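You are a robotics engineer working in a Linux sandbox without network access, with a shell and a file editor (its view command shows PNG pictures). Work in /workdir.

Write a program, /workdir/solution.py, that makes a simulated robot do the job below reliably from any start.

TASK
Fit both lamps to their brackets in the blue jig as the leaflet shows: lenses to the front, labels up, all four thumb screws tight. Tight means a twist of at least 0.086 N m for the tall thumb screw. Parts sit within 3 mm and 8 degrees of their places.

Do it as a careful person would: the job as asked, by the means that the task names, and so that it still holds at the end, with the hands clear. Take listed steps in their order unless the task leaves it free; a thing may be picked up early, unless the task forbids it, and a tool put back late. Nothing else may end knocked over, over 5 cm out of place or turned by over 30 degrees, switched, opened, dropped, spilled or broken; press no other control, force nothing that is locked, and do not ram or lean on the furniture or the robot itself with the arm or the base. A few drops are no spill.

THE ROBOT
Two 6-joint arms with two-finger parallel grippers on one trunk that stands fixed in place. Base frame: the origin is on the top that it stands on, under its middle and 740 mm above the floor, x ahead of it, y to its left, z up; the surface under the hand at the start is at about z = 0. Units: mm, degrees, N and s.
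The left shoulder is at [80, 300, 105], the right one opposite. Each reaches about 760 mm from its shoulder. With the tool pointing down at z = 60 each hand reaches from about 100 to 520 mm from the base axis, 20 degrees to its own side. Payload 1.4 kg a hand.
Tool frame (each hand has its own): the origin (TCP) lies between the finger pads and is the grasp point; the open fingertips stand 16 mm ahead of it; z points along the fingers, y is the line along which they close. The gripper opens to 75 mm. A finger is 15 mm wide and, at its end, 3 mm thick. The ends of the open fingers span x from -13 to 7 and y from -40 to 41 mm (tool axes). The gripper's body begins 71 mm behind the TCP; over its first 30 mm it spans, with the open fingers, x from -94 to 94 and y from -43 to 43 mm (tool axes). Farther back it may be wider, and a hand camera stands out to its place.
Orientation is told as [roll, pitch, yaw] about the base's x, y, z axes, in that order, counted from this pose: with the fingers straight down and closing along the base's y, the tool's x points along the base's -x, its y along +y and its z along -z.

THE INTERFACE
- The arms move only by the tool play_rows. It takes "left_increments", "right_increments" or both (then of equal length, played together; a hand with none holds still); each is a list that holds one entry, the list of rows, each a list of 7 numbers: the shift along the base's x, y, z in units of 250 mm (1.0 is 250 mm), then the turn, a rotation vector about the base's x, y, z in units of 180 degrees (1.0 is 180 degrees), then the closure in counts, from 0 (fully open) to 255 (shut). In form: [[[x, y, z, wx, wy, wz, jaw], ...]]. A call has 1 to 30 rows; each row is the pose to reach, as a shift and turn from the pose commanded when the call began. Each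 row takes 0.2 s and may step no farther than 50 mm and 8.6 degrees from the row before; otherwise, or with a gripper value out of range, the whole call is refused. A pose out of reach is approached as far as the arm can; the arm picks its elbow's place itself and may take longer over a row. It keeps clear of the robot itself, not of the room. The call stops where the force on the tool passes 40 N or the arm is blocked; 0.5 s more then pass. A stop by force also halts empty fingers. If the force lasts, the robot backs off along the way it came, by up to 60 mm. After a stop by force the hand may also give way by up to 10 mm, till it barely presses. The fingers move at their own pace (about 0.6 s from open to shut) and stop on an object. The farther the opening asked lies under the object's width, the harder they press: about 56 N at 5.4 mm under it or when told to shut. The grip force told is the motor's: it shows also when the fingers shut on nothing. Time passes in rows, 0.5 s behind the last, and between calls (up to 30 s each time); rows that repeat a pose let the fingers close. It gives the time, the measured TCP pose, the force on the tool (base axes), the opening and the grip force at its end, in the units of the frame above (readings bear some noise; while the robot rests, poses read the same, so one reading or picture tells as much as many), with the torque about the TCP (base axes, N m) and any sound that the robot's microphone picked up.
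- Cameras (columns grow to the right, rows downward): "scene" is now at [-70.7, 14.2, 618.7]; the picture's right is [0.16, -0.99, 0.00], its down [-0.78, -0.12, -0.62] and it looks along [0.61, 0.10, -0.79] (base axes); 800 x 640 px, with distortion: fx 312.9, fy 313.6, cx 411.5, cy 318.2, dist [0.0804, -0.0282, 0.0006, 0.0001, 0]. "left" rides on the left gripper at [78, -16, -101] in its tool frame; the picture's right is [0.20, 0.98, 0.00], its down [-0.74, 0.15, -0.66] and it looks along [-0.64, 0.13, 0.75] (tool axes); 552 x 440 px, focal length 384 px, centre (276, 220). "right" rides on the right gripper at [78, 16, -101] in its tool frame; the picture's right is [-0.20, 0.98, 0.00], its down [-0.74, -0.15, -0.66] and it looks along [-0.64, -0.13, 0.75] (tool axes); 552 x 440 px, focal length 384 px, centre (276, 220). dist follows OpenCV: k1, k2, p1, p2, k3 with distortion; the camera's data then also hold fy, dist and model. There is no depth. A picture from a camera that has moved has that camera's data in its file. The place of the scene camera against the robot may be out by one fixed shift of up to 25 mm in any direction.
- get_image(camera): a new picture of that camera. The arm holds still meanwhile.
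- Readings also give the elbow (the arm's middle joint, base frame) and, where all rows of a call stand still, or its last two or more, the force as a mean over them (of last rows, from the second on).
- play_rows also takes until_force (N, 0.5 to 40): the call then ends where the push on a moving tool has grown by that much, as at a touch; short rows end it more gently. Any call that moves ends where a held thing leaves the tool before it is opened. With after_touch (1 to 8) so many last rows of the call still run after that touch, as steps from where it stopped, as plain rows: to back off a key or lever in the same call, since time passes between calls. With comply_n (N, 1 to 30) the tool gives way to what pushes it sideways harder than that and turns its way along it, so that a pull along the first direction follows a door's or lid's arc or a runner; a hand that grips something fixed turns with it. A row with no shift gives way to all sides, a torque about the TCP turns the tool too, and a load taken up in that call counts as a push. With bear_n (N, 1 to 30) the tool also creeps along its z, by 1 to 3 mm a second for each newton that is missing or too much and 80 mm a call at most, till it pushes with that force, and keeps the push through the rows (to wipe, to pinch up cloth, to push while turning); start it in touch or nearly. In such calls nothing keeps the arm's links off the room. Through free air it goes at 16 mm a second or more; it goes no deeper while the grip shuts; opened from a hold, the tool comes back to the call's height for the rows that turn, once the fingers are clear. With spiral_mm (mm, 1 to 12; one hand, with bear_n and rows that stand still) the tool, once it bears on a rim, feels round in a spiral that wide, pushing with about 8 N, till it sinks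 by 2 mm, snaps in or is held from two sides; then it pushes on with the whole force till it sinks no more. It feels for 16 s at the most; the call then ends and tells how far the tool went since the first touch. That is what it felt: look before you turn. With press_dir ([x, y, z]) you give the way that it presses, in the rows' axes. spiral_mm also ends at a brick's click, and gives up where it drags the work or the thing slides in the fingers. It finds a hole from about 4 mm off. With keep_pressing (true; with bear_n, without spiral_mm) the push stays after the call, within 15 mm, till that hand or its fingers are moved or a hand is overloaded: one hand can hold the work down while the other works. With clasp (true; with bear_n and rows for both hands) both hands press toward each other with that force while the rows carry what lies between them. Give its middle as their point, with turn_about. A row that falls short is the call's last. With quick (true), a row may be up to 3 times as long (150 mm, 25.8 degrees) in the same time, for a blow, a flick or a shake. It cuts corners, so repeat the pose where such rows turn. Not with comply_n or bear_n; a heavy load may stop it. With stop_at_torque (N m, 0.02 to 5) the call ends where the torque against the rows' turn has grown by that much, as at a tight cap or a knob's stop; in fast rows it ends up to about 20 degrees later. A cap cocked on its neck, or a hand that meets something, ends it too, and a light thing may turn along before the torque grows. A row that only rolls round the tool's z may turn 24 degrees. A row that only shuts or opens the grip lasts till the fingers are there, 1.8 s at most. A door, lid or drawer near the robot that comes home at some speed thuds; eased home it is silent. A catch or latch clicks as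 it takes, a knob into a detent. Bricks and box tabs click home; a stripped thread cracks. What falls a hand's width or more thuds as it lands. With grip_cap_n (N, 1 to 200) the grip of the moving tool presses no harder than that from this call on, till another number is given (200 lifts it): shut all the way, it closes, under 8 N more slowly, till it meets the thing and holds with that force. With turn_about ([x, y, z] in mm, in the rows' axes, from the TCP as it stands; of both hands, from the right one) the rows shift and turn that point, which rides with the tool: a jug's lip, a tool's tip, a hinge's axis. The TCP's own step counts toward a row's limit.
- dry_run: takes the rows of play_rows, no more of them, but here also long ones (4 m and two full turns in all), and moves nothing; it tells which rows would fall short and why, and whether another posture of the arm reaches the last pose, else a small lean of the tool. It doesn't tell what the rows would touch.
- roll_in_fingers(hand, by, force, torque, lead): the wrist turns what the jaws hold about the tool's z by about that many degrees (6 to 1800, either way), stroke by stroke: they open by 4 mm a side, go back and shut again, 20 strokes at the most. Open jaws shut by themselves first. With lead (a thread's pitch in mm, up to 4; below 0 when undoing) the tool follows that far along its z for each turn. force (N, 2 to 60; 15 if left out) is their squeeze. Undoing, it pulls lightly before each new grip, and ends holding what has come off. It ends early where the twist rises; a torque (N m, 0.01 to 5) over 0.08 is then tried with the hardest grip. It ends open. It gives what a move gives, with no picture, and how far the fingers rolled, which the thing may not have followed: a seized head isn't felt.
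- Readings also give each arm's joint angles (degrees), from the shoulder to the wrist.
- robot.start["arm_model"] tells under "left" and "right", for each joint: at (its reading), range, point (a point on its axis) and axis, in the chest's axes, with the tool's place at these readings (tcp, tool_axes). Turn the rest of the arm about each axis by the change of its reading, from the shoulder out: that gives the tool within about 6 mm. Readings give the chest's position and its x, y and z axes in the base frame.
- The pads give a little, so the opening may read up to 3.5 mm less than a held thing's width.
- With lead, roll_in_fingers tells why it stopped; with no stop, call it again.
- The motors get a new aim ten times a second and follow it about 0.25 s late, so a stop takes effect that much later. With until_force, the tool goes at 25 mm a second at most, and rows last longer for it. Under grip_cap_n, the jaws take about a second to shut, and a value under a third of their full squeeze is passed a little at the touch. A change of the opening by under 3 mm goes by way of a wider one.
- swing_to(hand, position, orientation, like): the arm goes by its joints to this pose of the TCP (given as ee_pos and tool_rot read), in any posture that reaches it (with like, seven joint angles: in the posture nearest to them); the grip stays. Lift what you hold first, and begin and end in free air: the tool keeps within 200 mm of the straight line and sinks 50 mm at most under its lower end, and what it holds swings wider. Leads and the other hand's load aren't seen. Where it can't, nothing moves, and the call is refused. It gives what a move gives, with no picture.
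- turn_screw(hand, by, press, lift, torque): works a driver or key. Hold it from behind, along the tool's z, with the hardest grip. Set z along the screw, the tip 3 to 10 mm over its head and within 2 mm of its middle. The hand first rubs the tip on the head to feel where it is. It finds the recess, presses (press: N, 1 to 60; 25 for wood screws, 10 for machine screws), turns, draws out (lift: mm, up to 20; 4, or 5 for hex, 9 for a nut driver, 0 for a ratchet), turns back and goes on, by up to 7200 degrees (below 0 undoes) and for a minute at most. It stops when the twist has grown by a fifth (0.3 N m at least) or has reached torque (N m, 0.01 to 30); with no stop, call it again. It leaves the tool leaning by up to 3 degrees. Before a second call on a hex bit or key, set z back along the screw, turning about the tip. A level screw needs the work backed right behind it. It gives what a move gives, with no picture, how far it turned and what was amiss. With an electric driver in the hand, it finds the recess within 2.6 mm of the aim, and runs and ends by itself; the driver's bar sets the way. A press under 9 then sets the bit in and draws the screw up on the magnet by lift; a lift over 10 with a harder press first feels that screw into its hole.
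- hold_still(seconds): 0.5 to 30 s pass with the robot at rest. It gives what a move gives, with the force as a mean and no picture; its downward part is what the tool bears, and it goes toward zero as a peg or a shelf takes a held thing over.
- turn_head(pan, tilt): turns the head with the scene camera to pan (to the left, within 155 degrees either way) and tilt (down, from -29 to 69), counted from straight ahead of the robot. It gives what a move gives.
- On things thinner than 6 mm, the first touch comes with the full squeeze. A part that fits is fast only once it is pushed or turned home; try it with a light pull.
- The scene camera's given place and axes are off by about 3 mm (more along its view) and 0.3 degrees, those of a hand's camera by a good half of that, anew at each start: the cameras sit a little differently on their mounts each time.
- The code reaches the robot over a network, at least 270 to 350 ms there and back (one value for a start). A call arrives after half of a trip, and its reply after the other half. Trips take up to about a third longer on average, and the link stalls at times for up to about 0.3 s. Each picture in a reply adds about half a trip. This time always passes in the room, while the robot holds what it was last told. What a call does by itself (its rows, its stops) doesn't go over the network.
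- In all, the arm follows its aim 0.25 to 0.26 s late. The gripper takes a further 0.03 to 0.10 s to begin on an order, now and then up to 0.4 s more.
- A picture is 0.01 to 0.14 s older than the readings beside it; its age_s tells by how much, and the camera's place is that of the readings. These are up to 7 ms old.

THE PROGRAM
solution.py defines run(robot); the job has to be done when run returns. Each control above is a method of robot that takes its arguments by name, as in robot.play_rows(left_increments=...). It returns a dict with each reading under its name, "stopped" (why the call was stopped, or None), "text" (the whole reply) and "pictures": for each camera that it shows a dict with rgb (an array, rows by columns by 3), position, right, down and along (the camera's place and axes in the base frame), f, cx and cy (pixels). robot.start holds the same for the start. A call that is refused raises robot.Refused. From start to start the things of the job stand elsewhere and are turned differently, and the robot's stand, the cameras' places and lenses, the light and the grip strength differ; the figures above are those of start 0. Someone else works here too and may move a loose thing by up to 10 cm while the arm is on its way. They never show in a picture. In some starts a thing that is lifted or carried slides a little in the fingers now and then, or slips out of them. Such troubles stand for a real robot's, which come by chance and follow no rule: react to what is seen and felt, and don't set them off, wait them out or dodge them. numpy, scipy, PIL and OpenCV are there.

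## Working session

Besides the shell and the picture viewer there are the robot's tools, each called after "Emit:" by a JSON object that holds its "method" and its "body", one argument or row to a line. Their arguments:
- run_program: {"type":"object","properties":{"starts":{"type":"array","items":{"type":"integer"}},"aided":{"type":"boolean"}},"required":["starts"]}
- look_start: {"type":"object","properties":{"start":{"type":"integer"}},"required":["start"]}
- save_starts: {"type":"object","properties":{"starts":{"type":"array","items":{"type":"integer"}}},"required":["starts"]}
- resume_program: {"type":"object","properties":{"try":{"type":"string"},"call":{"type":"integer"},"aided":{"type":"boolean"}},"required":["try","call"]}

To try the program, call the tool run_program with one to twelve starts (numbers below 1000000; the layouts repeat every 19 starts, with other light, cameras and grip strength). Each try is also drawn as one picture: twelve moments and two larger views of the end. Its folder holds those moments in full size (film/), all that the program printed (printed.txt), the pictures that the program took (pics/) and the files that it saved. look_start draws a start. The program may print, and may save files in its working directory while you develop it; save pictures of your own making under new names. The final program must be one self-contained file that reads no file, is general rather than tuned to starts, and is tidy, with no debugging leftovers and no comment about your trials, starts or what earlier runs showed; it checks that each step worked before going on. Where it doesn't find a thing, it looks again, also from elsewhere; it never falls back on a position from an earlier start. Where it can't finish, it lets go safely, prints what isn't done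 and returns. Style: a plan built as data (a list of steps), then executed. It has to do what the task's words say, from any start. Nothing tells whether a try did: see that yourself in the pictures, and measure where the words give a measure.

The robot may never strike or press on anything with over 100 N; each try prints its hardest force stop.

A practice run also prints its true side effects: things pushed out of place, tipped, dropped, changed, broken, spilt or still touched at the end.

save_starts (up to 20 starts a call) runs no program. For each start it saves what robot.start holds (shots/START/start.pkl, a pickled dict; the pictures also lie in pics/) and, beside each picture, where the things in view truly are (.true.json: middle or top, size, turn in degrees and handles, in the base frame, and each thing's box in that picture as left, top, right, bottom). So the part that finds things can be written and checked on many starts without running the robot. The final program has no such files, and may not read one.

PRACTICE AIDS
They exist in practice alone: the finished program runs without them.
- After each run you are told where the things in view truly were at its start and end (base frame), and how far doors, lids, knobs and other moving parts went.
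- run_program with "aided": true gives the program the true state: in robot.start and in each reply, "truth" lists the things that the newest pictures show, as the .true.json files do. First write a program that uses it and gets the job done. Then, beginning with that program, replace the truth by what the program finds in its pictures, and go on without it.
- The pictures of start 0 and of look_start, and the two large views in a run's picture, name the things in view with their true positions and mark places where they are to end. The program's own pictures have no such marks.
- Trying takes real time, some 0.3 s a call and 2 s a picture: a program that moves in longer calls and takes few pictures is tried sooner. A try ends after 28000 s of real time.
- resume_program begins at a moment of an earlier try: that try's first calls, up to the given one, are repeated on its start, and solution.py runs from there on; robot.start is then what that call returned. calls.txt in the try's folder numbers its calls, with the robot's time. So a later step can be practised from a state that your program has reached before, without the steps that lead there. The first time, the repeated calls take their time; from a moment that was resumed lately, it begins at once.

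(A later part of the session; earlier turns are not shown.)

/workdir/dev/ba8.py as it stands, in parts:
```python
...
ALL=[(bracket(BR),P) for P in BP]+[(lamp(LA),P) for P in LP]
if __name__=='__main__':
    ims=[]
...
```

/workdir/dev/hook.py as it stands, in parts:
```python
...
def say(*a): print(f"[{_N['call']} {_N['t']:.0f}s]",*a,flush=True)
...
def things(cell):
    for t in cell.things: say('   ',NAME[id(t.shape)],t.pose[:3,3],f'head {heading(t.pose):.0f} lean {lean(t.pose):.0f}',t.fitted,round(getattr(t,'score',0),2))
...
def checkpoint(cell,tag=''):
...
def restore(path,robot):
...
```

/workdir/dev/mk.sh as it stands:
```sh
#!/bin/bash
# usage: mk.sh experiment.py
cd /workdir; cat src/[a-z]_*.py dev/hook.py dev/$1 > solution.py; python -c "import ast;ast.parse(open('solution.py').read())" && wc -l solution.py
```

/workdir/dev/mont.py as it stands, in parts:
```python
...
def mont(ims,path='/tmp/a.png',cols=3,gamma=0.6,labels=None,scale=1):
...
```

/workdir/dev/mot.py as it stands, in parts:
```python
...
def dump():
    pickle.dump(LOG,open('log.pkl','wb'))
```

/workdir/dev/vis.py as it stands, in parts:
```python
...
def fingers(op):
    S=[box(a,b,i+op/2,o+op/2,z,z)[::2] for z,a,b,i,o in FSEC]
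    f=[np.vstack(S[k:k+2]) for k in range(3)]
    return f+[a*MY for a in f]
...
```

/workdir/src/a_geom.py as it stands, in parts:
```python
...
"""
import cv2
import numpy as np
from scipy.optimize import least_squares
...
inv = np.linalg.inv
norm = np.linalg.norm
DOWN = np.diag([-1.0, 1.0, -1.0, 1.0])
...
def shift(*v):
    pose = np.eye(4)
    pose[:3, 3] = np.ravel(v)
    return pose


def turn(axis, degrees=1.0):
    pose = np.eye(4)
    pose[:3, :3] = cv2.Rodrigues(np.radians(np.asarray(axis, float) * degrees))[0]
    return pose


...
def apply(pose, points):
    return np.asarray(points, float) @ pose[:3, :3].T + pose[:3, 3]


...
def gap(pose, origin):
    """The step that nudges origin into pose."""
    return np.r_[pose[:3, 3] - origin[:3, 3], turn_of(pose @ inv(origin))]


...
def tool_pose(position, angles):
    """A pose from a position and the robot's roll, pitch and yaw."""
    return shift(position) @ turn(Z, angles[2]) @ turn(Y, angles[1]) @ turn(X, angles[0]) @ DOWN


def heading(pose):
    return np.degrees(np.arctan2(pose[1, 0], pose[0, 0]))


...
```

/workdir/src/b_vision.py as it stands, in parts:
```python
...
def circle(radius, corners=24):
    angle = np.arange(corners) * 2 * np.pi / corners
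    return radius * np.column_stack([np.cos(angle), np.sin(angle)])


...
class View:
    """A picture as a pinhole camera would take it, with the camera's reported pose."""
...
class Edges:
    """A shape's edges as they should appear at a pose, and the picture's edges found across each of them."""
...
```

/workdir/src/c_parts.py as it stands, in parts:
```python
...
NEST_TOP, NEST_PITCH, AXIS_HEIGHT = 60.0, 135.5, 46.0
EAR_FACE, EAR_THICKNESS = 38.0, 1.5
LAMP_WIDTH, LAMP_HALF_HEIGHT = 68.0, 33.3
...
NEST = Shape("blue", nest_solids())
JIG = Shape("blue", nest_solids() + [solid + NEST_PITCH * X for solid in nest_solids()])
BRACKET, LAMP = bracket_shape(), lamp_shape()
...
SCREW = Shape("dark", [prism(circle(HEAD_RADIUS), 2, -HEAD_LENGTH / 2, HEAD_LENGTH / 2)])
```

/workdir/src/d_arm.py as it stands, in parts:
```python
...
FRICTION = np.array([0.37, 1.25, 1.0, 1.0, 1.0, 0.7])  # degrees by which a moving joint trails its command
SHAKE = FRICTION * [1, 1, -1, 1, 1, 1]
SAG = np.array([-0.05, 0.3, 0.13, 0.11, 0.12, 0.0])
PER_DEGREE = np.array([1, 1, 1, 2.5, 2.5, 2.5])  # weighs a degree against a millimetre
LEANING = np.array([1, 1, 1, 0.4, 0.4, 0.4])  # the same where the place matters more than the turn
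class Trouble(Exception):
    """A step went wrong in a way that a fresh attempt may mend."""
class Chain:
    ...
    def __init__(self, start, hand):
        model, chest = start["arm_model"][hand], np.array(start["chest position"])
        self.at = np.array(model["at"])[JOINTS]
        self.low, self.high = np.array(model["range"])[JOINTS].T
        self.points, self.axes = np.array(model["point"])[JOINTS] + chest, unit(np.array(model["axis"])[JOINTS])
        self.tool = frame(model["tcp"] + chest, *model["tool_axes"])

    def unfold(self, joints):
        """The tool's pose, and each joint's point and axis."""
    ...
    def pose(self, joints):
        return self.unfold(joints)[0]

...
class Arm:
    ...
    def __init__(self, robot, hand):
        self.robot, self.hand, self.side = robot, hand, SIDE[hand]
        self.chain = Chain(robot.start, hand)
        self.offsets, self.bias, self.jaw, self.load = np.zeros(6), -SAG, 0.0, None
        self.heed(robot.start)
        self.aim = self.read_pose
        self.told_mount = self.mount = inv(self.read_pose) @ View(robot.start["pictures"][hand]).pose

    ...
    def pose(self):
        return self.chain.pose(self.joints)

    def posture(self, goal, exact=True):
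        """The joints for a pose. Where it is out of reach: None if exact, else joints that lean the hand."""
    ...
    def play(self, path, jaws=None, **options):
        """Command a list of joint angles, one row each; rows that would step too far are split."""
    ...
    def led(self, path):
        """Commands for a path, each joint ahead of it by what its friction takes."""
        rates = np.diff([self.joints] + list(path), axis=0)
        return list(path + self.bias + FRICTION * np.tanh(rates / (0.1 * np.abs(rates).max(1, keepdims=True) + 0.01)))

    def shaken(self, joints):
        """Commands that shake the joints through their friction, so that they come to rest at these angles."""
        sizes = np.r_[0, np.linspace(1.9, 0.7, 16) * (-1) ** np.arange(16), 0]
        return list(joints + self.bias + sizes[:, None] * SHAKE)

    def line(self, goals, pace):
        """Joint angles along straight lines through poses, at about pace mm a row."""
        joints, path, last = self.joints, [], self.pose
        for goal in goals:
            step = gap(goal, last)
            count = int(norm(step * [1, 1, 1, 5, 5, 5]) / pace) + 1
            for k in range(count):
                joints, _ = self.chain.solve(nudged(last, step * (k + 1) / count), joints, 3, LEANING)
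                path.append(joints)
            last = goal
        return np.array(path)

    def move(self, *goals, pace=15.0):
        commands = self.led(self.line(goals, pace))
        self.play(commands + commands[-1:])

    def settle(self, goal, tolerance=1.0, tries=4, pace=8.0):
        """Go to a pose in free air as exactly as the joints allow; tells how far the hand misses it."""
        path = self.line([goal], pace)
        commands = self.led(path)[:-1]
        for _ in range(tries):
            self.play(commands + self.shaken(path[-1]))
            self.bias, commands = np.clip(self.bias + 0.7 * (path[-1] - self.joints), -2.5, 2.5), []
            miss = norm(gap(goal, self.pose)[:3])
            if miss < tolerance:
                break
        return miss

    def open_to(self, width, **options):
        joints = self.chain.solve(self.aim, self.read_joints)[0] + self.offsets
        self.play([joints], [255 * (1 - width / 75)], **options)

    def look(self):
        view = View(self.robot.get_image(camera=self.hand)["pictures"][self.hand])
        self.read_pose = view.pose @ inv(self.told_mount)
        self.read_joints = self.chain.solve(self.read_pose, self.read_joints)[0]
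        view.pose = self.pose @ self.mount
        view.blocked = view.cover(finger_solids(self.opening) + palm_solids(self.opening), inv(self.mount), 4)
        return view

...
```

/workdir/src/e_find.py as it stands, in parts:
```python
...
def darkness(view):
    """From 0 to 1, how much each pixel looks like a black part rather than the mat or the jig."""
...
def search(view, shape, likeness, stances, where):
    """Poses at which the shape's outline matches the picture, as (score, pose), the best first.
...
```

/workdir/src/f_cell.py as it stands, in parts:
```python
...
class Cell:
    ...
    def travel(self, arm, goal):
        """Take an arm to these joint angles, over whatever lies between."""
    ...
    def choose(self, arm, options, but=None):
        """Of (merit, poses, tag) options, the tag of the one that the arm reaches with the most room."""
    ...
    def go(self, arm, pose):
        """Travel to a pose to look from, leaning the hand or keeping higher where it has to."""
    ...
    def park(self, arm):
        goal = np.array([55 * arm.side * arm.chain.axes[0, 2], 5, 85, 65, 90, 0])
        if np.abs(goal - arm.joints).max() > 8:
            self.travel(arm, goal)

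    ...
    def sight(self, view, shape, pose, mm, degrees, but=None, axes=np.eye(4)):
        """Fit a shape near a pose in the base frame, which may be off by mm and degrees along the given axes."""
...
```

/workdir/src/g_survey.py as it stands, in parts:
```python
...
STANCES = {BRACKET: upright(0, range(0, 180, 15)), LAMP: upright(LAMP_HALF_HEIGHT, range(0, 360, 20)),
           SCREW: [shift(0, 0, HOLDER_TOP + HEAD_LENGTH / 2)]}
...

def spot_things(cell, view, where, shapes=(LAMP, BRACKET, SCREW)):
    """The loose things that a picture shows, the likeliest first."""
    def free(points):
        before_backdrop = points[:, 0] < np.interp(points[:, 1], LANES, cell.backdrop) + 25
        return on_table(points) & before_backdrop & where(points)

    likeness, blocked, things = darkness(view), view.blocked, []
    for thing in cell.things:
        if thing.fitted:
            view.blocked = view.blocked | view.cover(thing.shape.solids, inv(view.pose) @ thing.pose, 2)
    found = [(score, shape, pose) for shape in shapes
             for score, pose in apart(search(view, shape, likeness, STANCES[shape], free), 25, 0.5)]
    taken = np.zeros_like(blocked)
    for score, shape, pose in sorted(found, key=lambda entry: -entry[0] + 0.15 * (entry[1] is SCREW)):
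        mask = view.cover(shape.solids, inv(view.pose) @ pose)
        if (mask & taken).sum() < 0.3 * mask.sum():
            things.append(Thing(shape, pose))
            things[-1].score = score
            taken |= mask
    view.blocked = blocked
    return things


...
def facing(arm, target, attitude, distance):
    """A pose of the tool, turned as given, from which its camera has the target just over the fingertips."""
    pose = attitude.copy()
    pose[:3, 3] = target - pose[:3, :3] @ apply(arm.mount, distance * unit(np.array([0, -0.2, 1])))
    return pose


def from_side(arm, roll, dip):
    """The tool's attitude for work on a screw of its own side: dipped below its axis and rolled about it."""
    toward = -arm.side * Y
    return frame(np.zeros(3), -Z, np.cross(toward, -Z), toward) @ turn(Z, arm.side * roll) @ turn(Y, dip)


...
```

```bash
cd /workdir/dev; cat > an2.py <<'E'
import pickle,sys,numpy as np
np.set_printoptions(precision=2,suppress=True,linewidth=170)
O=pickle.load(open(f'../runs/{sys.argv[1]}/out.pkl','rb'))
poses=[]
for o in O:
    if not any((o[5]==p).all() for p in poses): poses.append(o[5])
for k in sorted({o[0] for o in O}):
  for p in poses:
    R=[o for o in O if o[0]==k and (o[5]==p).all()]
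    e=np.array([o[3] for o in R]); x=np.array([o[1] for o in R]); J=R[0][4]; d=e-e.mean(0); x=x-x.mean(0)
    print(k,'mean',e.mean(0),'sd',d.std(0),'gain',(d*x).sum(0)/(x*x).sum(0),'tcp sd',(d@J).std(0),round(np.sqrt(((d@J)**2).sum(1).mean()),2))
E
python an2.py 007_start6
```

```text
A mean [-0.06  0.33  0.11  0.18  0.09 -0.07] sd [0.12 0.09 0.21 0.17 0.07 0.12] gain [ 0.47  0.07  0.51  0.39 -0.11  0.4 ] tcp sd [0.44 1.07 1.26] 1.7
A mean [-0.04  0.08  0.09  0.22  0.3  -0.02] sd [0.13 0.08 0.24 0.21 0.17 0.1 ] gain [ 0.62  0.01  0.49 -0.05  0.19  0.08] tcp sd [1.3  0.58 1.7 ] 2.21
B mean [-0.02  0.13  0.05  0.05  0.04 -0.04] sd [0.04 0.11 0.15 0.1  0.08 0.06] gain [-0.11  0.22  0.03 -0.02  0.06  0.1 ] tcp sd [0.47 0.31 0.37] 0.67
B mean [-0.07  0.05  0.17  0.12  0.12 -0.07] sd [0.13 0.11 0.1  0.14 0.07 0.08] gain [ 0.52 -0.   -0.14  0.11 -0.08  0.19] tcp sd [0.37 0.63 0.58] 0.93
C mean [-0.03  0.16  0.06  0.07  0.04 -0.04] sd [0.06 0.06 0.13 0.07 0.05 0.04] gain [ 0.04 -0.09  0.02 -0.1   0.05 -0.03] tcp sd [0.4  0.28 0.55] 0.74
C mean [-0.07  0.22  0.17  0.24  0.22 -0.07] sd [0.08 0.18 0.14 0.15 0.1  0.1 ] gain [-0.23  0.28 -0.15 -0.11 -0.    0.05] tcp sd [0.45 0.49 1.55] 1.69
D mean [-0.04  0.26  0.02  0.19  0.12 -0.01] sd [0.14 0.12 0.21 0.15 0.07 0.07] gain [ 0.48 -0.15  0.03  0.1   0.09  0.04] tcp sd [0.43 0.78 0.72] 1.15
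D mean [-0.05 -0.03  0.08  0.24  0.19 -0.05] sd [0.07 0.12 0.28 0.23 0.11 0.14] gain [-0.13 -0.12  0.17 -0.04  0.02 -0.24] tcp sd [0.67 0.31 1.21] 1.42
E mean [-0.09  0.14  0.1  -0.04 -0.05 -0.07] sd [0.11 0.11 0.17 0.14 0.08 0.07] gain [0.75 0.19 0.43 0.27 0.03 0.1 ] tcp sd [0.67 0.48 0.96] 1.27
E mean [-0.05 -0.04  0.11  0.16  0.24 -0.03] sd [0.18 0.1  0.29 0.31 0.15 0.16] gain [-0.74 -0.2   0.21  0.43  0.26  0.3 ] tcp sd [1.25 0.81 1.95] 2.45
F mean [-0.09 -0.17  0.28 -0.07 -0.14 -0.19] sd [0.06 0.14 0.12 0.08 0.09 0.08] gain [ 0.12 -0.22  0.2   0.14 -0.18  0.19] tcp sd [0.53 0.39 0.64] 0.92
F mean [-0.02 -0.5   0.24 -0.03  0.09 -0.04] sd [0.12 0.14 0.15 0.21 0.15 0.16] gain [-0.26 -0.08  0.22  0.17  0.24 -0.05] tcp sd [0.66 0.48 1.24] 1.48
G mean [0.   0.3  0.24 0.14 0.02 0.  ] sd [0.07 0.23 0.32 0.24 0.06 0.11] gain [0.27 0.07 0.75 0.34 0.08 0.01] tcp sd [0.91 0.65 1.88] 2.19
G mean [-0.1   0.05  0.13  0.22  0.13 -0.04] sd [0.12 0.14 0.29 0.33 0.19 0.13] gain [0.18 0.1  0.69 0.79 0.23 0.11] tcp sd [1.22 0.87 2.05] 2.54
H mean [-0.04  0.2  -0.02  0.13 -0.01 -0.02] sd [0.1  0.27 0.26 0.21 0.18 0.21] gain [0.23 0.52 0.6  0.27 0.39 0.52] tcp sd [1.33 0.99 1.84] 2.47
H mean [-0.09  0.07 -0.05  0.12  0.01  0.02] sd [0.12 0.17 0.43 0.21 0.21 0.12] gain [0.91 0.02 1.26 0.42 0.44 0.15] tcp sd [1.37 0.88 2.29] 2.81
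```

```bash
cd /workdir; cat > dev/x2.py <<'E'
import itertools
def main(robot):
    cell=restore('/workdir/runs/006_start6/ck/0040.pkl',robot); arm=cell.right; rng=np.random.default_rng(1)
    alt=lambda a:np.r_[0,a*(-1)**np.arange(len(a)),0]
    S={'A':alt(np.linspace(3.4,1.4,14)),'B':alt(np.linspace(2.6,1.2,14)),'C':alt(np.linspace(2.8,1.8,10)),'D':alt(np.linspace(3.2,1.6,6)),
       'E':alt(np.r_[3,3,np.linspace(2.6,1.6,16),1])}
    out=[]; t0=_time.time()
    signs=np.array([(1,)+s for s in itertools.product((1,-1),repeat=5)])
    for P in (tool_pose([300,-120,170],(0,-20,30)),shift(330,-110,150)@from_side(arm,20,35)):
        cell.go(arm,P); q0=arm.joints
        _,pts,ax=arm.chain.unfold(q0); J=np.radians(np.cross(ax,arm.chain.pose(q0)[:3,3]-pts))
        A=np.array([.55,1.25,1.1,1,.9,.7]); c=norm((signs*A)@J,axis=1); shake=signs[c.argmin()]*A; say(shake,c.min(),norm(SHAKE@J),c.max())
        for trial in range(9):
            for k,s in S.items():
                goal=q0+rng.uniform(-2,2,6); q=arm.joints; sg=np.sign(goal-q); pre=goal+rng.uniform(-.6,.6,6)*FRICTION
                arm.play([pre+sg*FRICTION]*2+list(goal+s[:,None]*shake))
                out.append((k,pre-goal,sg,arm.joints-goal,J,q0))
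    _pk.dump(out,open('out.pkl','wb')); say('real',_time.time()-t0)
E
dev/mk.sh x2.py
```

```text
1016 solution.py
```

Emit:
{"method": "resume_program", "body": {
  "try": "006_start6",
  "call": 40
}}

```text
start 6: the program ran to its end; ended at 587 s after 102 calls; force stops 0; side effects: none; picture: runs/008_start6/film.png
truly, at the start (base frame, mm): steel lamp bracket middle [204.0, 114.0, 28.0], turned -30.0 degrees; taped spot lamp middle [398.0, 157.0, 33.0], turned -49.0 degrees; steel lamp bracket middle [295.0, 261.0, 28.0], turned -60.0 degrees; taped spot lamp middle [433.0, 304.0, 33.0], turned -97.0 degrees; tall thumb screw middle [204.0, -250.0, 17.0], turned -74.0 degrees; tall thumb screw middle [190.0, -202.0, 17.0], turned -74.0 degrees; tall thumb screw middle [177.0, -154.0, 17.0], turned -74.0 degrees; tall thumb screw middle [380.0, -156.0, 9.0], turned -161.0 degrees; leaflet middle [616.0, 135.0, 133.0], turned -92.0 degrees; screw holder middle [183.0, -178.0, 8.0], turned -74.0 degrees
truly, at the end (base frame, mm): steel lamp bracket middle [204.0, 114.0, 28.0], turned -30.0 degrees; taped spot lamp middle [398.0, 157.0, 33.0], turned -49.0 degrees; steel lamp bracket middle [295.0, 261.0, 28.0], turned -60.0 degrees; taped spot lamp middle [433.0, 304.0, 33.0], turned -97.0 degrees; tall thumb screw middle [204.0, -250.0, 17.0], turned -74.0 degrees; tall thumb screw middle [190.0, -202.0, 17.0], turned -74.0 degrees; tall thumb screw middle [177.0, -154.0, 17.0], turned -74.0 degrees; tall thumb screw middle [380.0, -156.0, 9.0], turned -161.0 degrees; screw holder middle [183.0, -178.0, 8.0], turned -74.0 degrees; white tray middle [57.0, 745.0, 13.0], turned -90.0 degrees; leaflet middle [616.0, 135.0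, 133.0], turned -92.0 degrees
[41 96s] [ 0.55  1.25 -1.1   1.    0.9  -0.7 ] 1.6685085492143035 2.0155848322197047 15.38072567209855
[88 334s] [ 0.55 -1.25  1.1  -1.    0.9  -0.7 ] 1.5263761919961223 3.7596678863593747 18.673796979777418
[142 587s] real 376.7970349788666
```

```bash
cd /workdir/dev; python an2.py 008_start6
```

```text
A mean [-0.07  0.06  0.31 -0.06 -0.08 -0.04] sd [0.05 0.14 0.16 0.09 0.05 0.09] gain [ 0.01  0.24 -0.07  0.11  0.02  0.24] tcp sd [0.43 0.22 0.51] 0.71
A mean [ 0.03  0.31  0.12 -0.02  0.21  0.05] sd [0.13 0.12 0.14 0.07 0.09 0.11] gain [ 0.26 -0.04  0.15 -0.07  0.09 -0.13] tcp sd [0.53 0.71 0.84] 1.22
B mean [-0.06  0.1   0.22 -0.02 -0.05 -0.06] sd [0.06 0.09 0.13 0.07 0.05 0.07] gain [-0.07  0.01 -0.01 -0.06 -0.02 -0.01] tcp sd [0.29 0.41 0.47] 0.69
B mean [-0.05  0.36  0.16 -0.05  0.2   0.03] sd [0.1  0.07 0.15 0.18 0.09 0.13] gain [-0.05  0.   -0.19 -0.1  -0.12 -0.16] tcp sd [0.49 0.5  0.79] 1.06
C mean [-0.07  0.05  0.23 -0.04 -0.15 -0.04] sd [0.12 0.11 0.17 0.1  0.04 0.12] gain [ 0.23  0.07 -0.23  0.06  0.01 -0.2 ] tcp sd [0.6  0.37 0.65] 0.95
C mean [-0.01  0.51  0.15 -0.04  0.16  0.07] sd [0.09 0.14 0.12 0.12 0.11 0.11] gain [ 0.16 -0.42  0.13  0.03 -0.06 -0.04] tcp sd [0.31 0.37 0.87] 0.99
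D mean [-0.05 -0.07  0.34 -0.08 -0.11 -0.05] sd [0.07 0.07 0.12 0.1  0.07 0.07] gain [-0.1  -0.11 -0.27 -0.29 -0.04 -0.01] tcp sd [0.31 0.34 0.57] 0.73
D mean [-0.1   0.49  0.11  0.02  0.15  0.05] sd [0.1  0.1  0.18 0.14 0.08 0.09] gain [-0.45  0.18  0.23  0.02 -0.1  -0.31] tcp sd [0.44 0.57 0.86] 1.12
E mean [ 0.03  0.21  0.14 -0.    0.04 -0.03] sd [0.08 0.15 0.12 0.08 0.13 0.11] gain [ 0.18 -0.09  0.05 -0.02  0.02 -0.08] tcp sd [0.4  0.29 0.77] 0.91
E mean [ 0.09  0.27  0.37 -0.28  0.43 -0.11] sd [0.17 0.1  0.46 0.41 0.31 0.31] gain [ 0.1  -0.05  0.35 -0.55 -0.43  0.03] tcp sd [0.63 0.5  2.59] 2.71
```

```bash
cd /workdir; python - <<'E'
p='/workdir/src/d_arm.py'; s=open(p).read()
s=s.replace('''SHAKE = FRICTION * [1, 1, -1, 1, 1, 1]
SAG = np.array([-0.05, 0.3, 0.13, 0.11, 0.12, 0.0])
''','''SHAKES = np.array([(1,) + signs for signs in product((1, -1), repeat=5)]) * [0.55, 1.25, 1.1, 1.0, 0.9, 0.7]
SAG = np.array([0.0, 0.25, 0.15, 0.03, 0.07, 0.0])
''')
a=s.index('    def shaken('); b=s.index('    def line(')
s=s[:a]+'''    def shake(self, joints):
        """A swing of all joints, each by about its friction, that moves the fingertips least."""
        pose, points, axes = self.chain.unfold(joints)
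        return SHAKES[norm(SHAKES @ np.cross(axes, apply(pose, 10 * Z) - points), axis=1).argmin()]

    def shaken(self, joints, size=3.0):
        """Commands that shake the joints through their friction, so that they come to rest at these angles."""
        sizes = np.r_[np.linspace(size, 1.4, 8) * (-1) ** np.arange(8), 0.1]
        return list(joints + self.bias + sizes[:, None] * self.shake(joints))

'''+s[b:]
s=s.replace('''        commands = self.led(path)[:-1]
        for _ in range(tries):''','''        commands = self.led(path)[:-1] + [path[-1] + self.bias]
        for _ in range(tries):''')
s=s.replace("self.bias + 0.7 * (path[-1]","self.bias + 0.5 * (path[-1]")
s=s.replace('''    def open_to(''','''    def ease(self, goal, pace=2.5):
        """Go slowly to a pose with the joints kept loose by a tremor, so that the hand yields to what it meets."""
        path = self.line([goal], pace)
        path = np.vstack([path, [path[-1]] * (4 + len(path) % 2)])
        sizes = np.r_[np.full(len(path) - 3, 2.1), 1.8, 1.5, 0] * (-1) ** np.arange(len(path))
        self.play(path + self.bias + sizes[:, None] * self.shake(path[-1]))

    def open_to(''')
open(p,'w').write(s)
p='/workdir/src/a_geom.py'; s=open(p).read()
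s=s.replace('import cv2\n','from itertools import product\n\nimport cv2\n')
open(p,'w').write(s)
E
cat > src/h_carry.py <<'E'
# ---------------------------------------------------------------- picking parts up and seating them

def pitched(tip, degrees):
    """A tool pose with the fingertips at a point, closing along y, and the hand leaning toward -x."""
    return shift(tip) @ turn(Y, -degrees) @ DOWN @ shift(-16 * Z)


def backed(pose, distance):
    return pose @ shift(-distance * Z)


def see_standing(cell, view, thing, mm):
    """Refine the pose of a thing that stands on the table; tells whether it is there."""
    fit = cell.sight(view, thing.shape, thing.pose, [mm, mm, 1.5], [0.5, 0.5, 1.5 * mm], but=thing)
    if fit.share > 0.7 and fit.support > 40:
        thing.pose = fit.place
        return True
    return False


def seek(cell, view, thing):
    """Find a thing in a hand's picture, although it may have been moved; tells whether it is there."""
    expected = thing.pose
    others = [other for other in cell.things if other is not thing and other.shape is thing.shape]
    found = spot_things(cell, view, lambda points: norm(points[:, :2] - expected[:2, 3], axis=1) < 150, [thing.shape])
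    found = [seen for seen in found if all(norm(seen.pose[:2, 3] - other.pose[:2, 3]) > 25 for other in others)]
    for seen in sorted(found, key=lambda seen: norm(seen.pose[:2, 3] - expected[:2, 3])):
        thing.pose = seen.pose
        if see_standing(cell, view, thing, 5):
            return True
    thing.pose = expected
    return False


def grasp_options(arm, thing, cell, seat):
    """Ways to hold a bracket or a lamp with which it can be both picked up and seated."""
    if thing.shape is BRACKET:
        tips = [(0, side * (EAR_FACE - EAR_THICKNESS / 2), AXIS_HEIGHT - 14) for side in (1, -1)]
    else:
        tips = [(0, 0, 14)]
    for flip, tip, pitch in product((0, 180) if thing.shape is BRACKET else (0,), tips, (25, 15, 5, -5)):
        grasp = pitched(tip, pitch)
        at_table, at_seat = thing.pose @ turn(Z, flip) @ grasp, seat @ grasp
        yield -0.2 * abs(pitch - 20), [at_table, backed(at_table, 32), at_seat, shift(45 * Z) @ at_seat], (flip, grasp)


def pick_up(cell, arm, thing, seat):
    """Grasp a bracket or a lamp and lift it."""
    middle = thing.shape.corners.mean(0)
    for _ in range(4):
        flip, grasp = cell.choose(arm, grasp_options(arm, thing, cell, seat), but=thing)
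        thing.pose = before = thing.pose @ turn(Z, flip)
        cell.go(arm, facing(arm, apply(thing.pose, middle), thing.pose @ grasp, 215))
        if not seek(cell, arm.look(), thing):
            raise Trouble("the part is not where it was seen")
        if thing.shape is BRACKET and thing.pose[:3, 0] @ before[:3, 0] < 0:
            thing.pose = thing.pose @ turn(Z, 180)
        if norm(gap(thing.pose, before) * [1, 1, 1, 1, 1, 2]) > 40:
            continue
        arm.settle(backed(thing.pose @ grasp, 32), tolerance=2.5, tries=2, pace=14)
        if see_standing(cell, arm.look(), thing, 3):
            break
    else:
        raise Trouble("the part does not stay in one place")
    if thing.shape is BRACKET:
        arm.open_to(24)
    arm.settle(backed(thing.pose @ grasp, 26), tolerance=1.5, tries=2)
    arm.ease(thing.pose @ grasp, pace=4)
    arm.open_to(0)
    width = EAR_THICKNESS if thing.shape is BRACKET else LAMP_WIDTH
    if abs(arm.opening - width) > 5:
        arm.open_to(75)
        arm.move(backed(arm.pose, 40))
        raise Trouble("the fingers did not close on the part")
    cell.things.remove(thing)
    arm.load, thing.pose = thing, inv(grasp)
    arm.move(shift(45 * Z) @ arm.pose, pace=12)
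    see_held(cell, arm, arm.look(), 3)


def see_held(cell, arm, view, mm):
    """Refine the pose of the load in the fingers."""
    load, tool = arm.load, arm.pose
    for scale in (1, 3):
        fit = cell.sight(view, load.shape, tool @ load.pose, [mm * scale, 1, mm * scale], [1.5, 2 * mm * scale, 1.5],
                         but=load, axes=tool)
        if fit.share > 0.65:
            load.pose = inv(tool) @ fit.place
            return
    raise Trouble("the part is no longer in the fingers as it was")


def see_nest(cell, view, number):
    """Where a nest is, as the arm that took the picture reckons its own place."""
    fit = cell.sight(view, NEST, cell.nest(number), 2.5, 0.4)
    if fit.share < 0.6 or fit.support < 40:
        raise Trouble("the nest is hidden")
    return fit.place


def seat_part(cell, shape, number):
    """Put a bracket into a nest, or a lamp into the bracket there."""
    arm = cell.left
    in_nest = shift((AXIS_HEIGHT if shape is LAMP else 0) * Z)
    loose = [thing for thing in cell.things if thing.shape is shape and not thing.fitted]
    if not loose:
        raise Trouble("no such part is in sight")
    thing = min(loose, key=lambda thing: norm(thing.pose[:2, 3] - cell.jig[:2, 3]))
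    pick_up(cell, arm, thing, cell.nest(number) @ in_nest)

    def tool_for(nest, x, z):
        return nest @ shift(x, 0, z) @ in_nest @ inv(thing.pose)

    high, low, x = (50, 38, 0) if shape is LAMP else (36, 12, -1.5)
    nest = cell.nest(number)
    cell.travel(arm, arm.posture(tool_for(nest, x, high + 8), exact=False))
    for height in (high, low):
        arm.settle(tool_for(nest, x, height), tolerance=1.5, tries=3)
        view = arm.look()
        see_held(cell, arm, view, 1.5)
        nest = see_nest(cell, view, number)
    arm.settle(tool_for(nest, x, low), tolerance=1.0, tries=3)
    arm.ease(tool_for(nest, x / 2, -1.5))
    arm.open_to(75 if shape is LAMP else 16)
    arm.load, thing.pose = None, nest @ in_nest
    cell.things.append(thing)
    arm.ease(backed(arm.pose, 12), pace=4)
    arm.move(backed(arm.pose, 35))
    arm.open_to(75)
    view = arm.look()
    fit = cell.sight(view, shape, thing.pose, 2, 3, but=thing)
    off = gap(inv(see_nest(cell, view, number)) @ fit.place, in_nest)
    thing.fitted, thing.off = True, off


E
cat > dev/x3.py <<'E'
def main(robot):
    cell=restore('/workdir/runs/006_start6/ck/0040.pkl',robot)
    for a in cell.arms.values(): a.bias=-SAG
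    for shape,n in ((BRACKET,1),(BRACKET,0),(LAMP,1),(LAMP,0)):
        seat_part(cell,shape,n); say('seated',cell.things[-1].off); checkpoint(cell)
    cell.park(cell.left); checkpoint(cell)
E
dev/mk.sh x3.py
cat > dev/dv.py <<'E'
# dv.py RUN [numbers] [cols] [scale]: draw the debug views
from lib import *
import os
SH=dict(JIG=JIG,NEST=NEST,BRACKET=BRACKET,LAMP=LAMP,SCREW=SCREW)
def load(run,no):
    d=pickle.load(open(f'/workdir/runs/{run}/dbg/{no:04d}.pkl','rb')); v=object.__new__(View)
    rgb=cv2.imdecode(d.pop('png'),1)[...,::-1].copy()
    View.__init__(v,dict(rgb=rgb,position=d['pose'][:3,3],right=d['pose'][:3,0],down=d['pose'][:3,1],along=d['pose'][:3,2],f=d['focal'][0],fy=d['focal'][1],cx=d['centre'][0],cy=d['centre'][1]))
    b=np.unpackbits(d.pop('blocked'))[:rgb.shape[0]*rgb.shape[1]].reshape(rgb.shape[:2])>0
    v.__dict__.update(d); v.blocked=b; return v
def nums(run): return sorted(int(f[:4]) for f in os.listdir(f'/workdir/runs/{run}/dbg'))
def show(v,s=1,crop=None):
    last={}
    for it in v.items:
        if it['name'] in SH: last[(it['name'],tuple((it['pose'][:3,3]/25).round()))]=it
    x0,y0,x1,y1=crop or (0,0,*v.rgb.shape[1::-1])
    im=cv2.resize((255*(v.rgb[y0:y1,x0:x1]/255.)**.6).astype(np.uint8),None,fx=s,fy=s,interpolation=cv2.INTER_CUBIC if s>=1 else cv2.INTER_AREA)
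    for j,it in enumerate(last.values()):
        E=Edges(v,SH[it['name']],it['pose'],2,[(SH[a],b) for a,b in it['others'] if a in SH]); col=[(255,0,0),(255,255,0),(255,0,255),(0,255,255)][j%4]
        for u in (E.pixels-[x0,y0]+.5)*s-.5: cv2.circle(im,(int(round(u[0])),int(round(u[1]))),1 if s>1.5 else 0,col,-1)
        cv2.putText(im,f"{it['name']} {it['share']:.2f}",(4,32+14*j),0,.4,col,1)
    return im
if __name__=='__main__':
    run=sys.argv[1]; N=nums(run); print(N)
    if len(sys.argv)>2: N=eval(sys.argv[2])
    crop=eval(sys.argv[5]) if len(sys.argv)>5 else None
    mont([show(load(run,n),float(sys.argv[4]) if len(sys.argv)>4 else 1,crop) for n in N],cols=int(sys.argv[3]) if len(sys.argv)>3 else 3,gamma=1,labels=N)
E
```

```text
1153 solution.py
```

Emit:
{"method": "resume_program", "body": {
  "try": "006_start6",
  "call": 40
}}

```text
start 6: the program ran to its end; ended at 99 s after 3 calls; force stops 0; side effects: none; picture: runs/009_start6/film.png
truly, at the start (base frame, mm): steel lamp bracket middle [204.0, 114.0, 28.0], turned -30.0 degrees; taped spot lamp middle [398.0, 157.0, 33.0], turned -49.0 degrees; steel lamp bracket middle [295.0, 261.0, 28.0], turned -60.0 degrees; taped spot lamp middle [433.0, 304.0, 33.0], turned -97.0 degrees; tall thumb screw middle [204.0, -250.0, 17.0], turned -74.0 degrees; tall thumb screw middle [190.0, -202.0, 17.0], turned -74.0 degrees; tall thumb screw middle [177.0, -154.0, 17.0], turned -74.0 degrees; tall thumb screw middle [380.0, -156.0, 9.0], turned -161.0 degrees; leaflet middle [616.0, 135.0, 133.0], turned -92.0 degrees; screw holder middle [183.0, -178.0, 8.0], turned -74.0 degrees
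truly, at the end (base frame, mm): steel lamp bracket middle [204.0, 114.0, 28.0], turned -30.0 degrees; taped spot lamp middle [398.0, 157.0, 33.0], turned -49.0 degrees; steel lamp bracket middle [295.0, 261.0, 28.0], turned -60.0 degrees; tall thumb screw middle [204.0, -250.0, 17.0], turned -74.0 degrees; tall thumb screw middle [190.0, -202.0, 17.0], turned -74.0 degrees; tall thumb screw middle [177.0, -154.0, 17.0], turned -74.0 degrees; tall thumb screw middle [380.0, -156.0, 9.0], turned -161.0 degrees; scrap tray middle [357.0, -765.0, 18.0], turned -87.0 degrees; screw holder middle [183.0, -178.0, 8.0], turned -74.0 degrees; leaflet middle [616.0, 135.0, 133.0], turned -92.0 degrees; round reflector middle [277.0, -920.0, 9.0], turned -90.0 degrees; frosted lens middle [367.0, -920.0, 7.0], turned -90.0 degrees
Traceback (most recent call last):
  File "solution.py", line 1144, in run
    try: main(Spy(robot))
         ~~~~^^^^^^^^^^^^
  File "solution.py", line 1152, in main
    seat_part(cell,shape,n); say('seated',cell.things[-1].off); checkpoint(cell)
    ~~~~~~~~~^^^^^^^^^^^^^^
  File "solution.py", line 1039, in seat_part
    pick_up(cell, arm, thing, cell.nest(number) @ in_nest)
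    ~~~~~~~^^^^^^^^^^^^^^^^^^^^^^^^^^^^^^^^^^^^^^^^^^^^^^^
  File "solution.py", line 985, in pick_up
    raise Trouble("the part is not where it was seen")
<run_path>.Trouble: the part is not where it was seen
```

```bash
cd /workdir/dev; wc -l ../src/*; python dv.py 009_start6; python - <<'E'
from dv import *
v=load('009_start6',nums('009_start6')[-1]); d=darkness(v)
mont([show(v),np.dstack([(d*255).astype(np.uint8)]*2+[v.blocked.astype(np.uint8)*255])],gamma=1)
F=search(v,BRACKET,d,STANCES[BRACKET],lambda p:norm(p[:,:2]-[205,110],axis=1)<150)
for a,P in F[:5]: print(a,P[:3,3],heading(P))
E
```

```text
   79 ../src/a_geom.py
  229 ../src/b_vision.py
   57 ../src/c_parts.py
  188 ../src/d_arm.py
   85 ../src/e_find.py
  159 ../src/f_cell.py
  133 ../src/g_survey.py
  135 ../src/h_carry.py
 1065 total
[43]
0.4487226605415344 [201.64 109.31  -0.  ] 59.99999999999999
0.4070325195789337 [207.5  109.47  -0.  ] 59.99999999999999
0.3741611838340759 [232.86 103.05  -0.  ] 0.0
0.3741161823272705 [207.04 108.17  -0.  ] 45.0
0.37362176179885864 [212.49 107.38  -0.  ] 59.99999999999999
```

View /tmp/a.png

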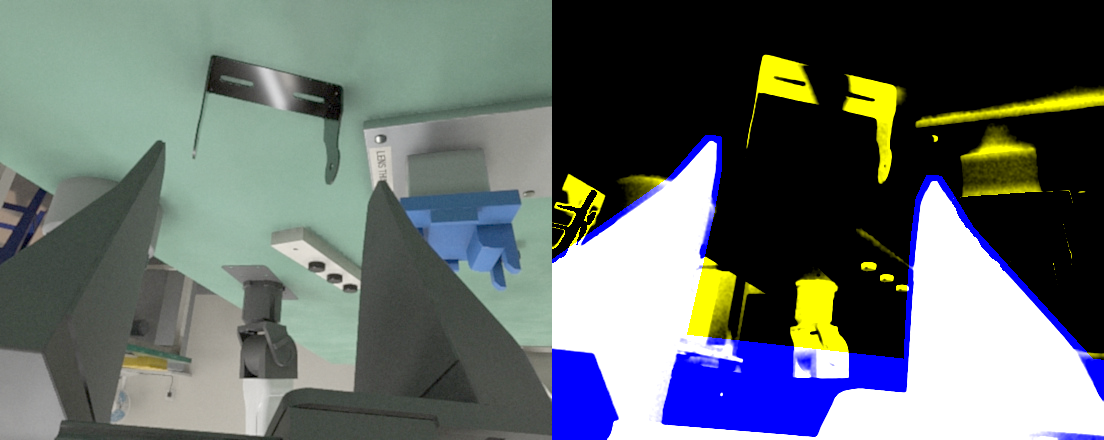

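```bash
cd /workdir; python - <<'E'
p='/workdir/src/g_survey.py'; s=open(p).read()
s=s.replace("def spot_things(cell, view, where, shapes=(LAMP, BRACKET, SCREW)):","def spot_things(cell, view, where, shapes=(LAMP, BRACKET, SCREW), least=0.5):")
s=s.replace("free), 25, 0.5)]","free), 25, least)]")
open(p,'w').write(s)
p='/workdir/src/h_carry.py'; s=open(p).read()
s=s.replace("< 150, [thing.shape])","< 150,\n                        [thing.shape], 0.3)")
open(p,'w').write(s)
E
dev/mk.sh x3.py
```

```text
1154 solution.py
```

Emit:
{"method": "resume_program", "body": {
  "try": "006_start6",
  "call": 40
}}

```text
start 6: the program ran to its end; ended at 210 s after 49 calls; force stops 0; side effects: none; picture: runs/010_start6/film.png
truly, at the start (base frame, mm): steel lamp bracket middle [204.0, 114.0, 28.0], turned -30.0 degrees; taped spot lamp middle [398.0, 157.0, 33.0], turned -49.0 degrees; steel lamp bracket middle [295.0, 261.0, 28.0], turned -60.0 degrees; taped spot lamp middle [433.0, 304.0, 33.0], turned -97.0 degrees; tall thumb screw middle [204.0, -250.0, 17.0], turned -74.0 degrees; tall thumb screw middle [190.0, -202.0, 17.0], turned -74.0 degrees; tall thumb screw middle [177.0, -154.0, 17.0], turned -74.0 degrees; tall thumb screw middle [380.0, -156.0, 9.0], turned -161.0 degrees; leaflet middle [616.0, 135.0, 133.0], turned -92.0 degrees; screw holder middle [183.0, -178.0, 8.0], turned -74.0 degrees
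truly, at the end (base frame, mm): steel lamp bracket middle [435.0, 20.0, 90.0], turned 90.0 degrees; taped spot lamp middle [398.0, 157.0, 33.0], turned -49.0 degrees; steel lamp bracket middle [299.0, 20.0, 90.0], turned -90.0 degrees; taped spot lamp middle [433.0, 304.0, 33.0], turned -97.0 degrees; tall thumb screw middle [204.0, -250.0, 17.0], turned -74.0 degrees; tall thumb screw middle [190.0, -202.0, 17.0], turned -74.0 degrees; tall thumb screw middle [177.0, -154.0, 17.0], turned -74.0 degrees; tall thumb screw middle [380.0, -156.0, 9.0], turned -161.0 degrees; scrap tray middle [357.0, -765.0, 18.0], turned -87.0 degrees; screw holder middle [183.0, -178.0, 8.0], turned -74.0 degrees; leaflet middle [616.0, 135.0, 133.0], turned -92.0 degrees; round reflector middle [277.0, -920.0, 9.0], turned -90.0 degrees; frosted lens middle [367.0, -920.0, 7.0], turned -90.0 degrees
-0.23 -0.5  -0.57]
[65 156s] checkpoint 
[67 160s]   sight BRACKET share 0.86 n 173 at [301.84 259.85  -0.84] moved [ 2.92 -0.36 -0.84  0.18  0.25 -0.58]
[69 168s]   settle left 2 calls [ 0.38 -0.1  -0.2  -0.13 -0.09 -0.07] bias [ 0.27 -0.41 -0.17  0.15  0.21  0.17]
[70 168s]   sight BRACKET share 0.94 n 214 at [300.98 260.4   -1.47] moved [-0.85  0.55 -0.63  0.18  0.1  -0.19]
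[72 172s]   settle left 1 calls [ 0.23 -0.08  0.21 -0.19 -0.    0.2 ] bias [ 0.33 -0.43 -0.13  0.13  0.29  0.1 ]
[76 179s]   sight BRACKET share 0.96 n 215 at [298.76 259.25  44.81] moved [-1.16 -0.67 -2.03 -0.18  0.73 -0.13]
[79 191s]   settle left 2 calls [-0.6   0.66 -0.18  0.25 -0.04 -0.03] bias [ 0.1  -0.43 -0.11 -0.17  0.13  0.08]
[80 191s]   sight BRACKET share 0.86 n 193 at [300.25  16.22  95.2 ] moved [-0.02 -0.01  0.   -0.11 -0.14 -0.03]
[80 191s]   sight NEST share 0.89 n 55 at [303.06  16.45  60.14] moved [ 1.11  0.62  0.07  0.   -0.14 -0.04]
[81 196s]   settle left 1 calls [-0.04  0.9   0.17  0.14 -0.04  0.07] bias [ 0.12 -0.39 -0.13 -0.23  0.07  0.08]
[82 196s]   sight BRACKET share 0.85 n 162 at [301.49  17.12  71.93] moved [-0.06  0.09  0.11  0.14  0.15 -0.21]
[82 196s]   sight NEST share 0.94 n 152 at [302.47  16.51  60.14] moved [ 0.51  0.68  0.07 -0.17 -0.03 -0.15]
[83 200s]   settle left 1 calls [ 0.44 -0.36 -0.49 -0.01 -0.19 -0.02] bias [ 0.09 -0.39 -0.2  -0.09  0.    0.08]
[89 210s]   sight BRACKET share 0.85 n 145 at [302.37  15.54  60.71] moved [-0.1  -0.97  0.57 -0.06 -0.02 -0.42]
[89 210s]   sight NEST share 0.96 n 126 at [302.09  15.4   60.94] moved [ 0.14 -0.43  0.87 -0.27  0.02 -0.3 ]
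[89 210s] seated [ 0.28  0.15 -0.23  0.03 -0.06 -0.27]
[89 210s] checkpoint 
Traceback (most recent call last):
  File "solution.py", line 1145, in run
    try: main(Spy(robot))
         ~~~~^^^^^^^^^^^^
  File "solution.py", line 1153, in main
    seat_part(cell,shape,n); say('seated',cell.things[-1].off); checkpoint(cell)
    ~~~~~~~~~^^^^^^^^^^^^^^
  File "solution.py", line 1040, in seat_part
    pick_up(cell, arm, thing, cell.nest(number) @ in_nest)
    ~~~~~~~^^^^^^^^^^^^^^^^^^^^^^^^^^^^^^^^^^^^^^^^^^^^^^^
  File "solution.py", line 982, in pick_up
    flip, grasp = cell.choose(arm, grasp_options(arm, thing, cell, seat), but=thing)
                  ~~~~~~~~~~~^^^^^^^^^^^^^^^^^^^^^^^^^^^^^^^^^^^^^^^^^^^^^^^^^^^^^^^
  File "solution.py", line 757, in choose
    raise Trouble(f"the {arm.hand} hand cannot reach there")
<run_path>.Trouble: the left hand cannot reach there
```

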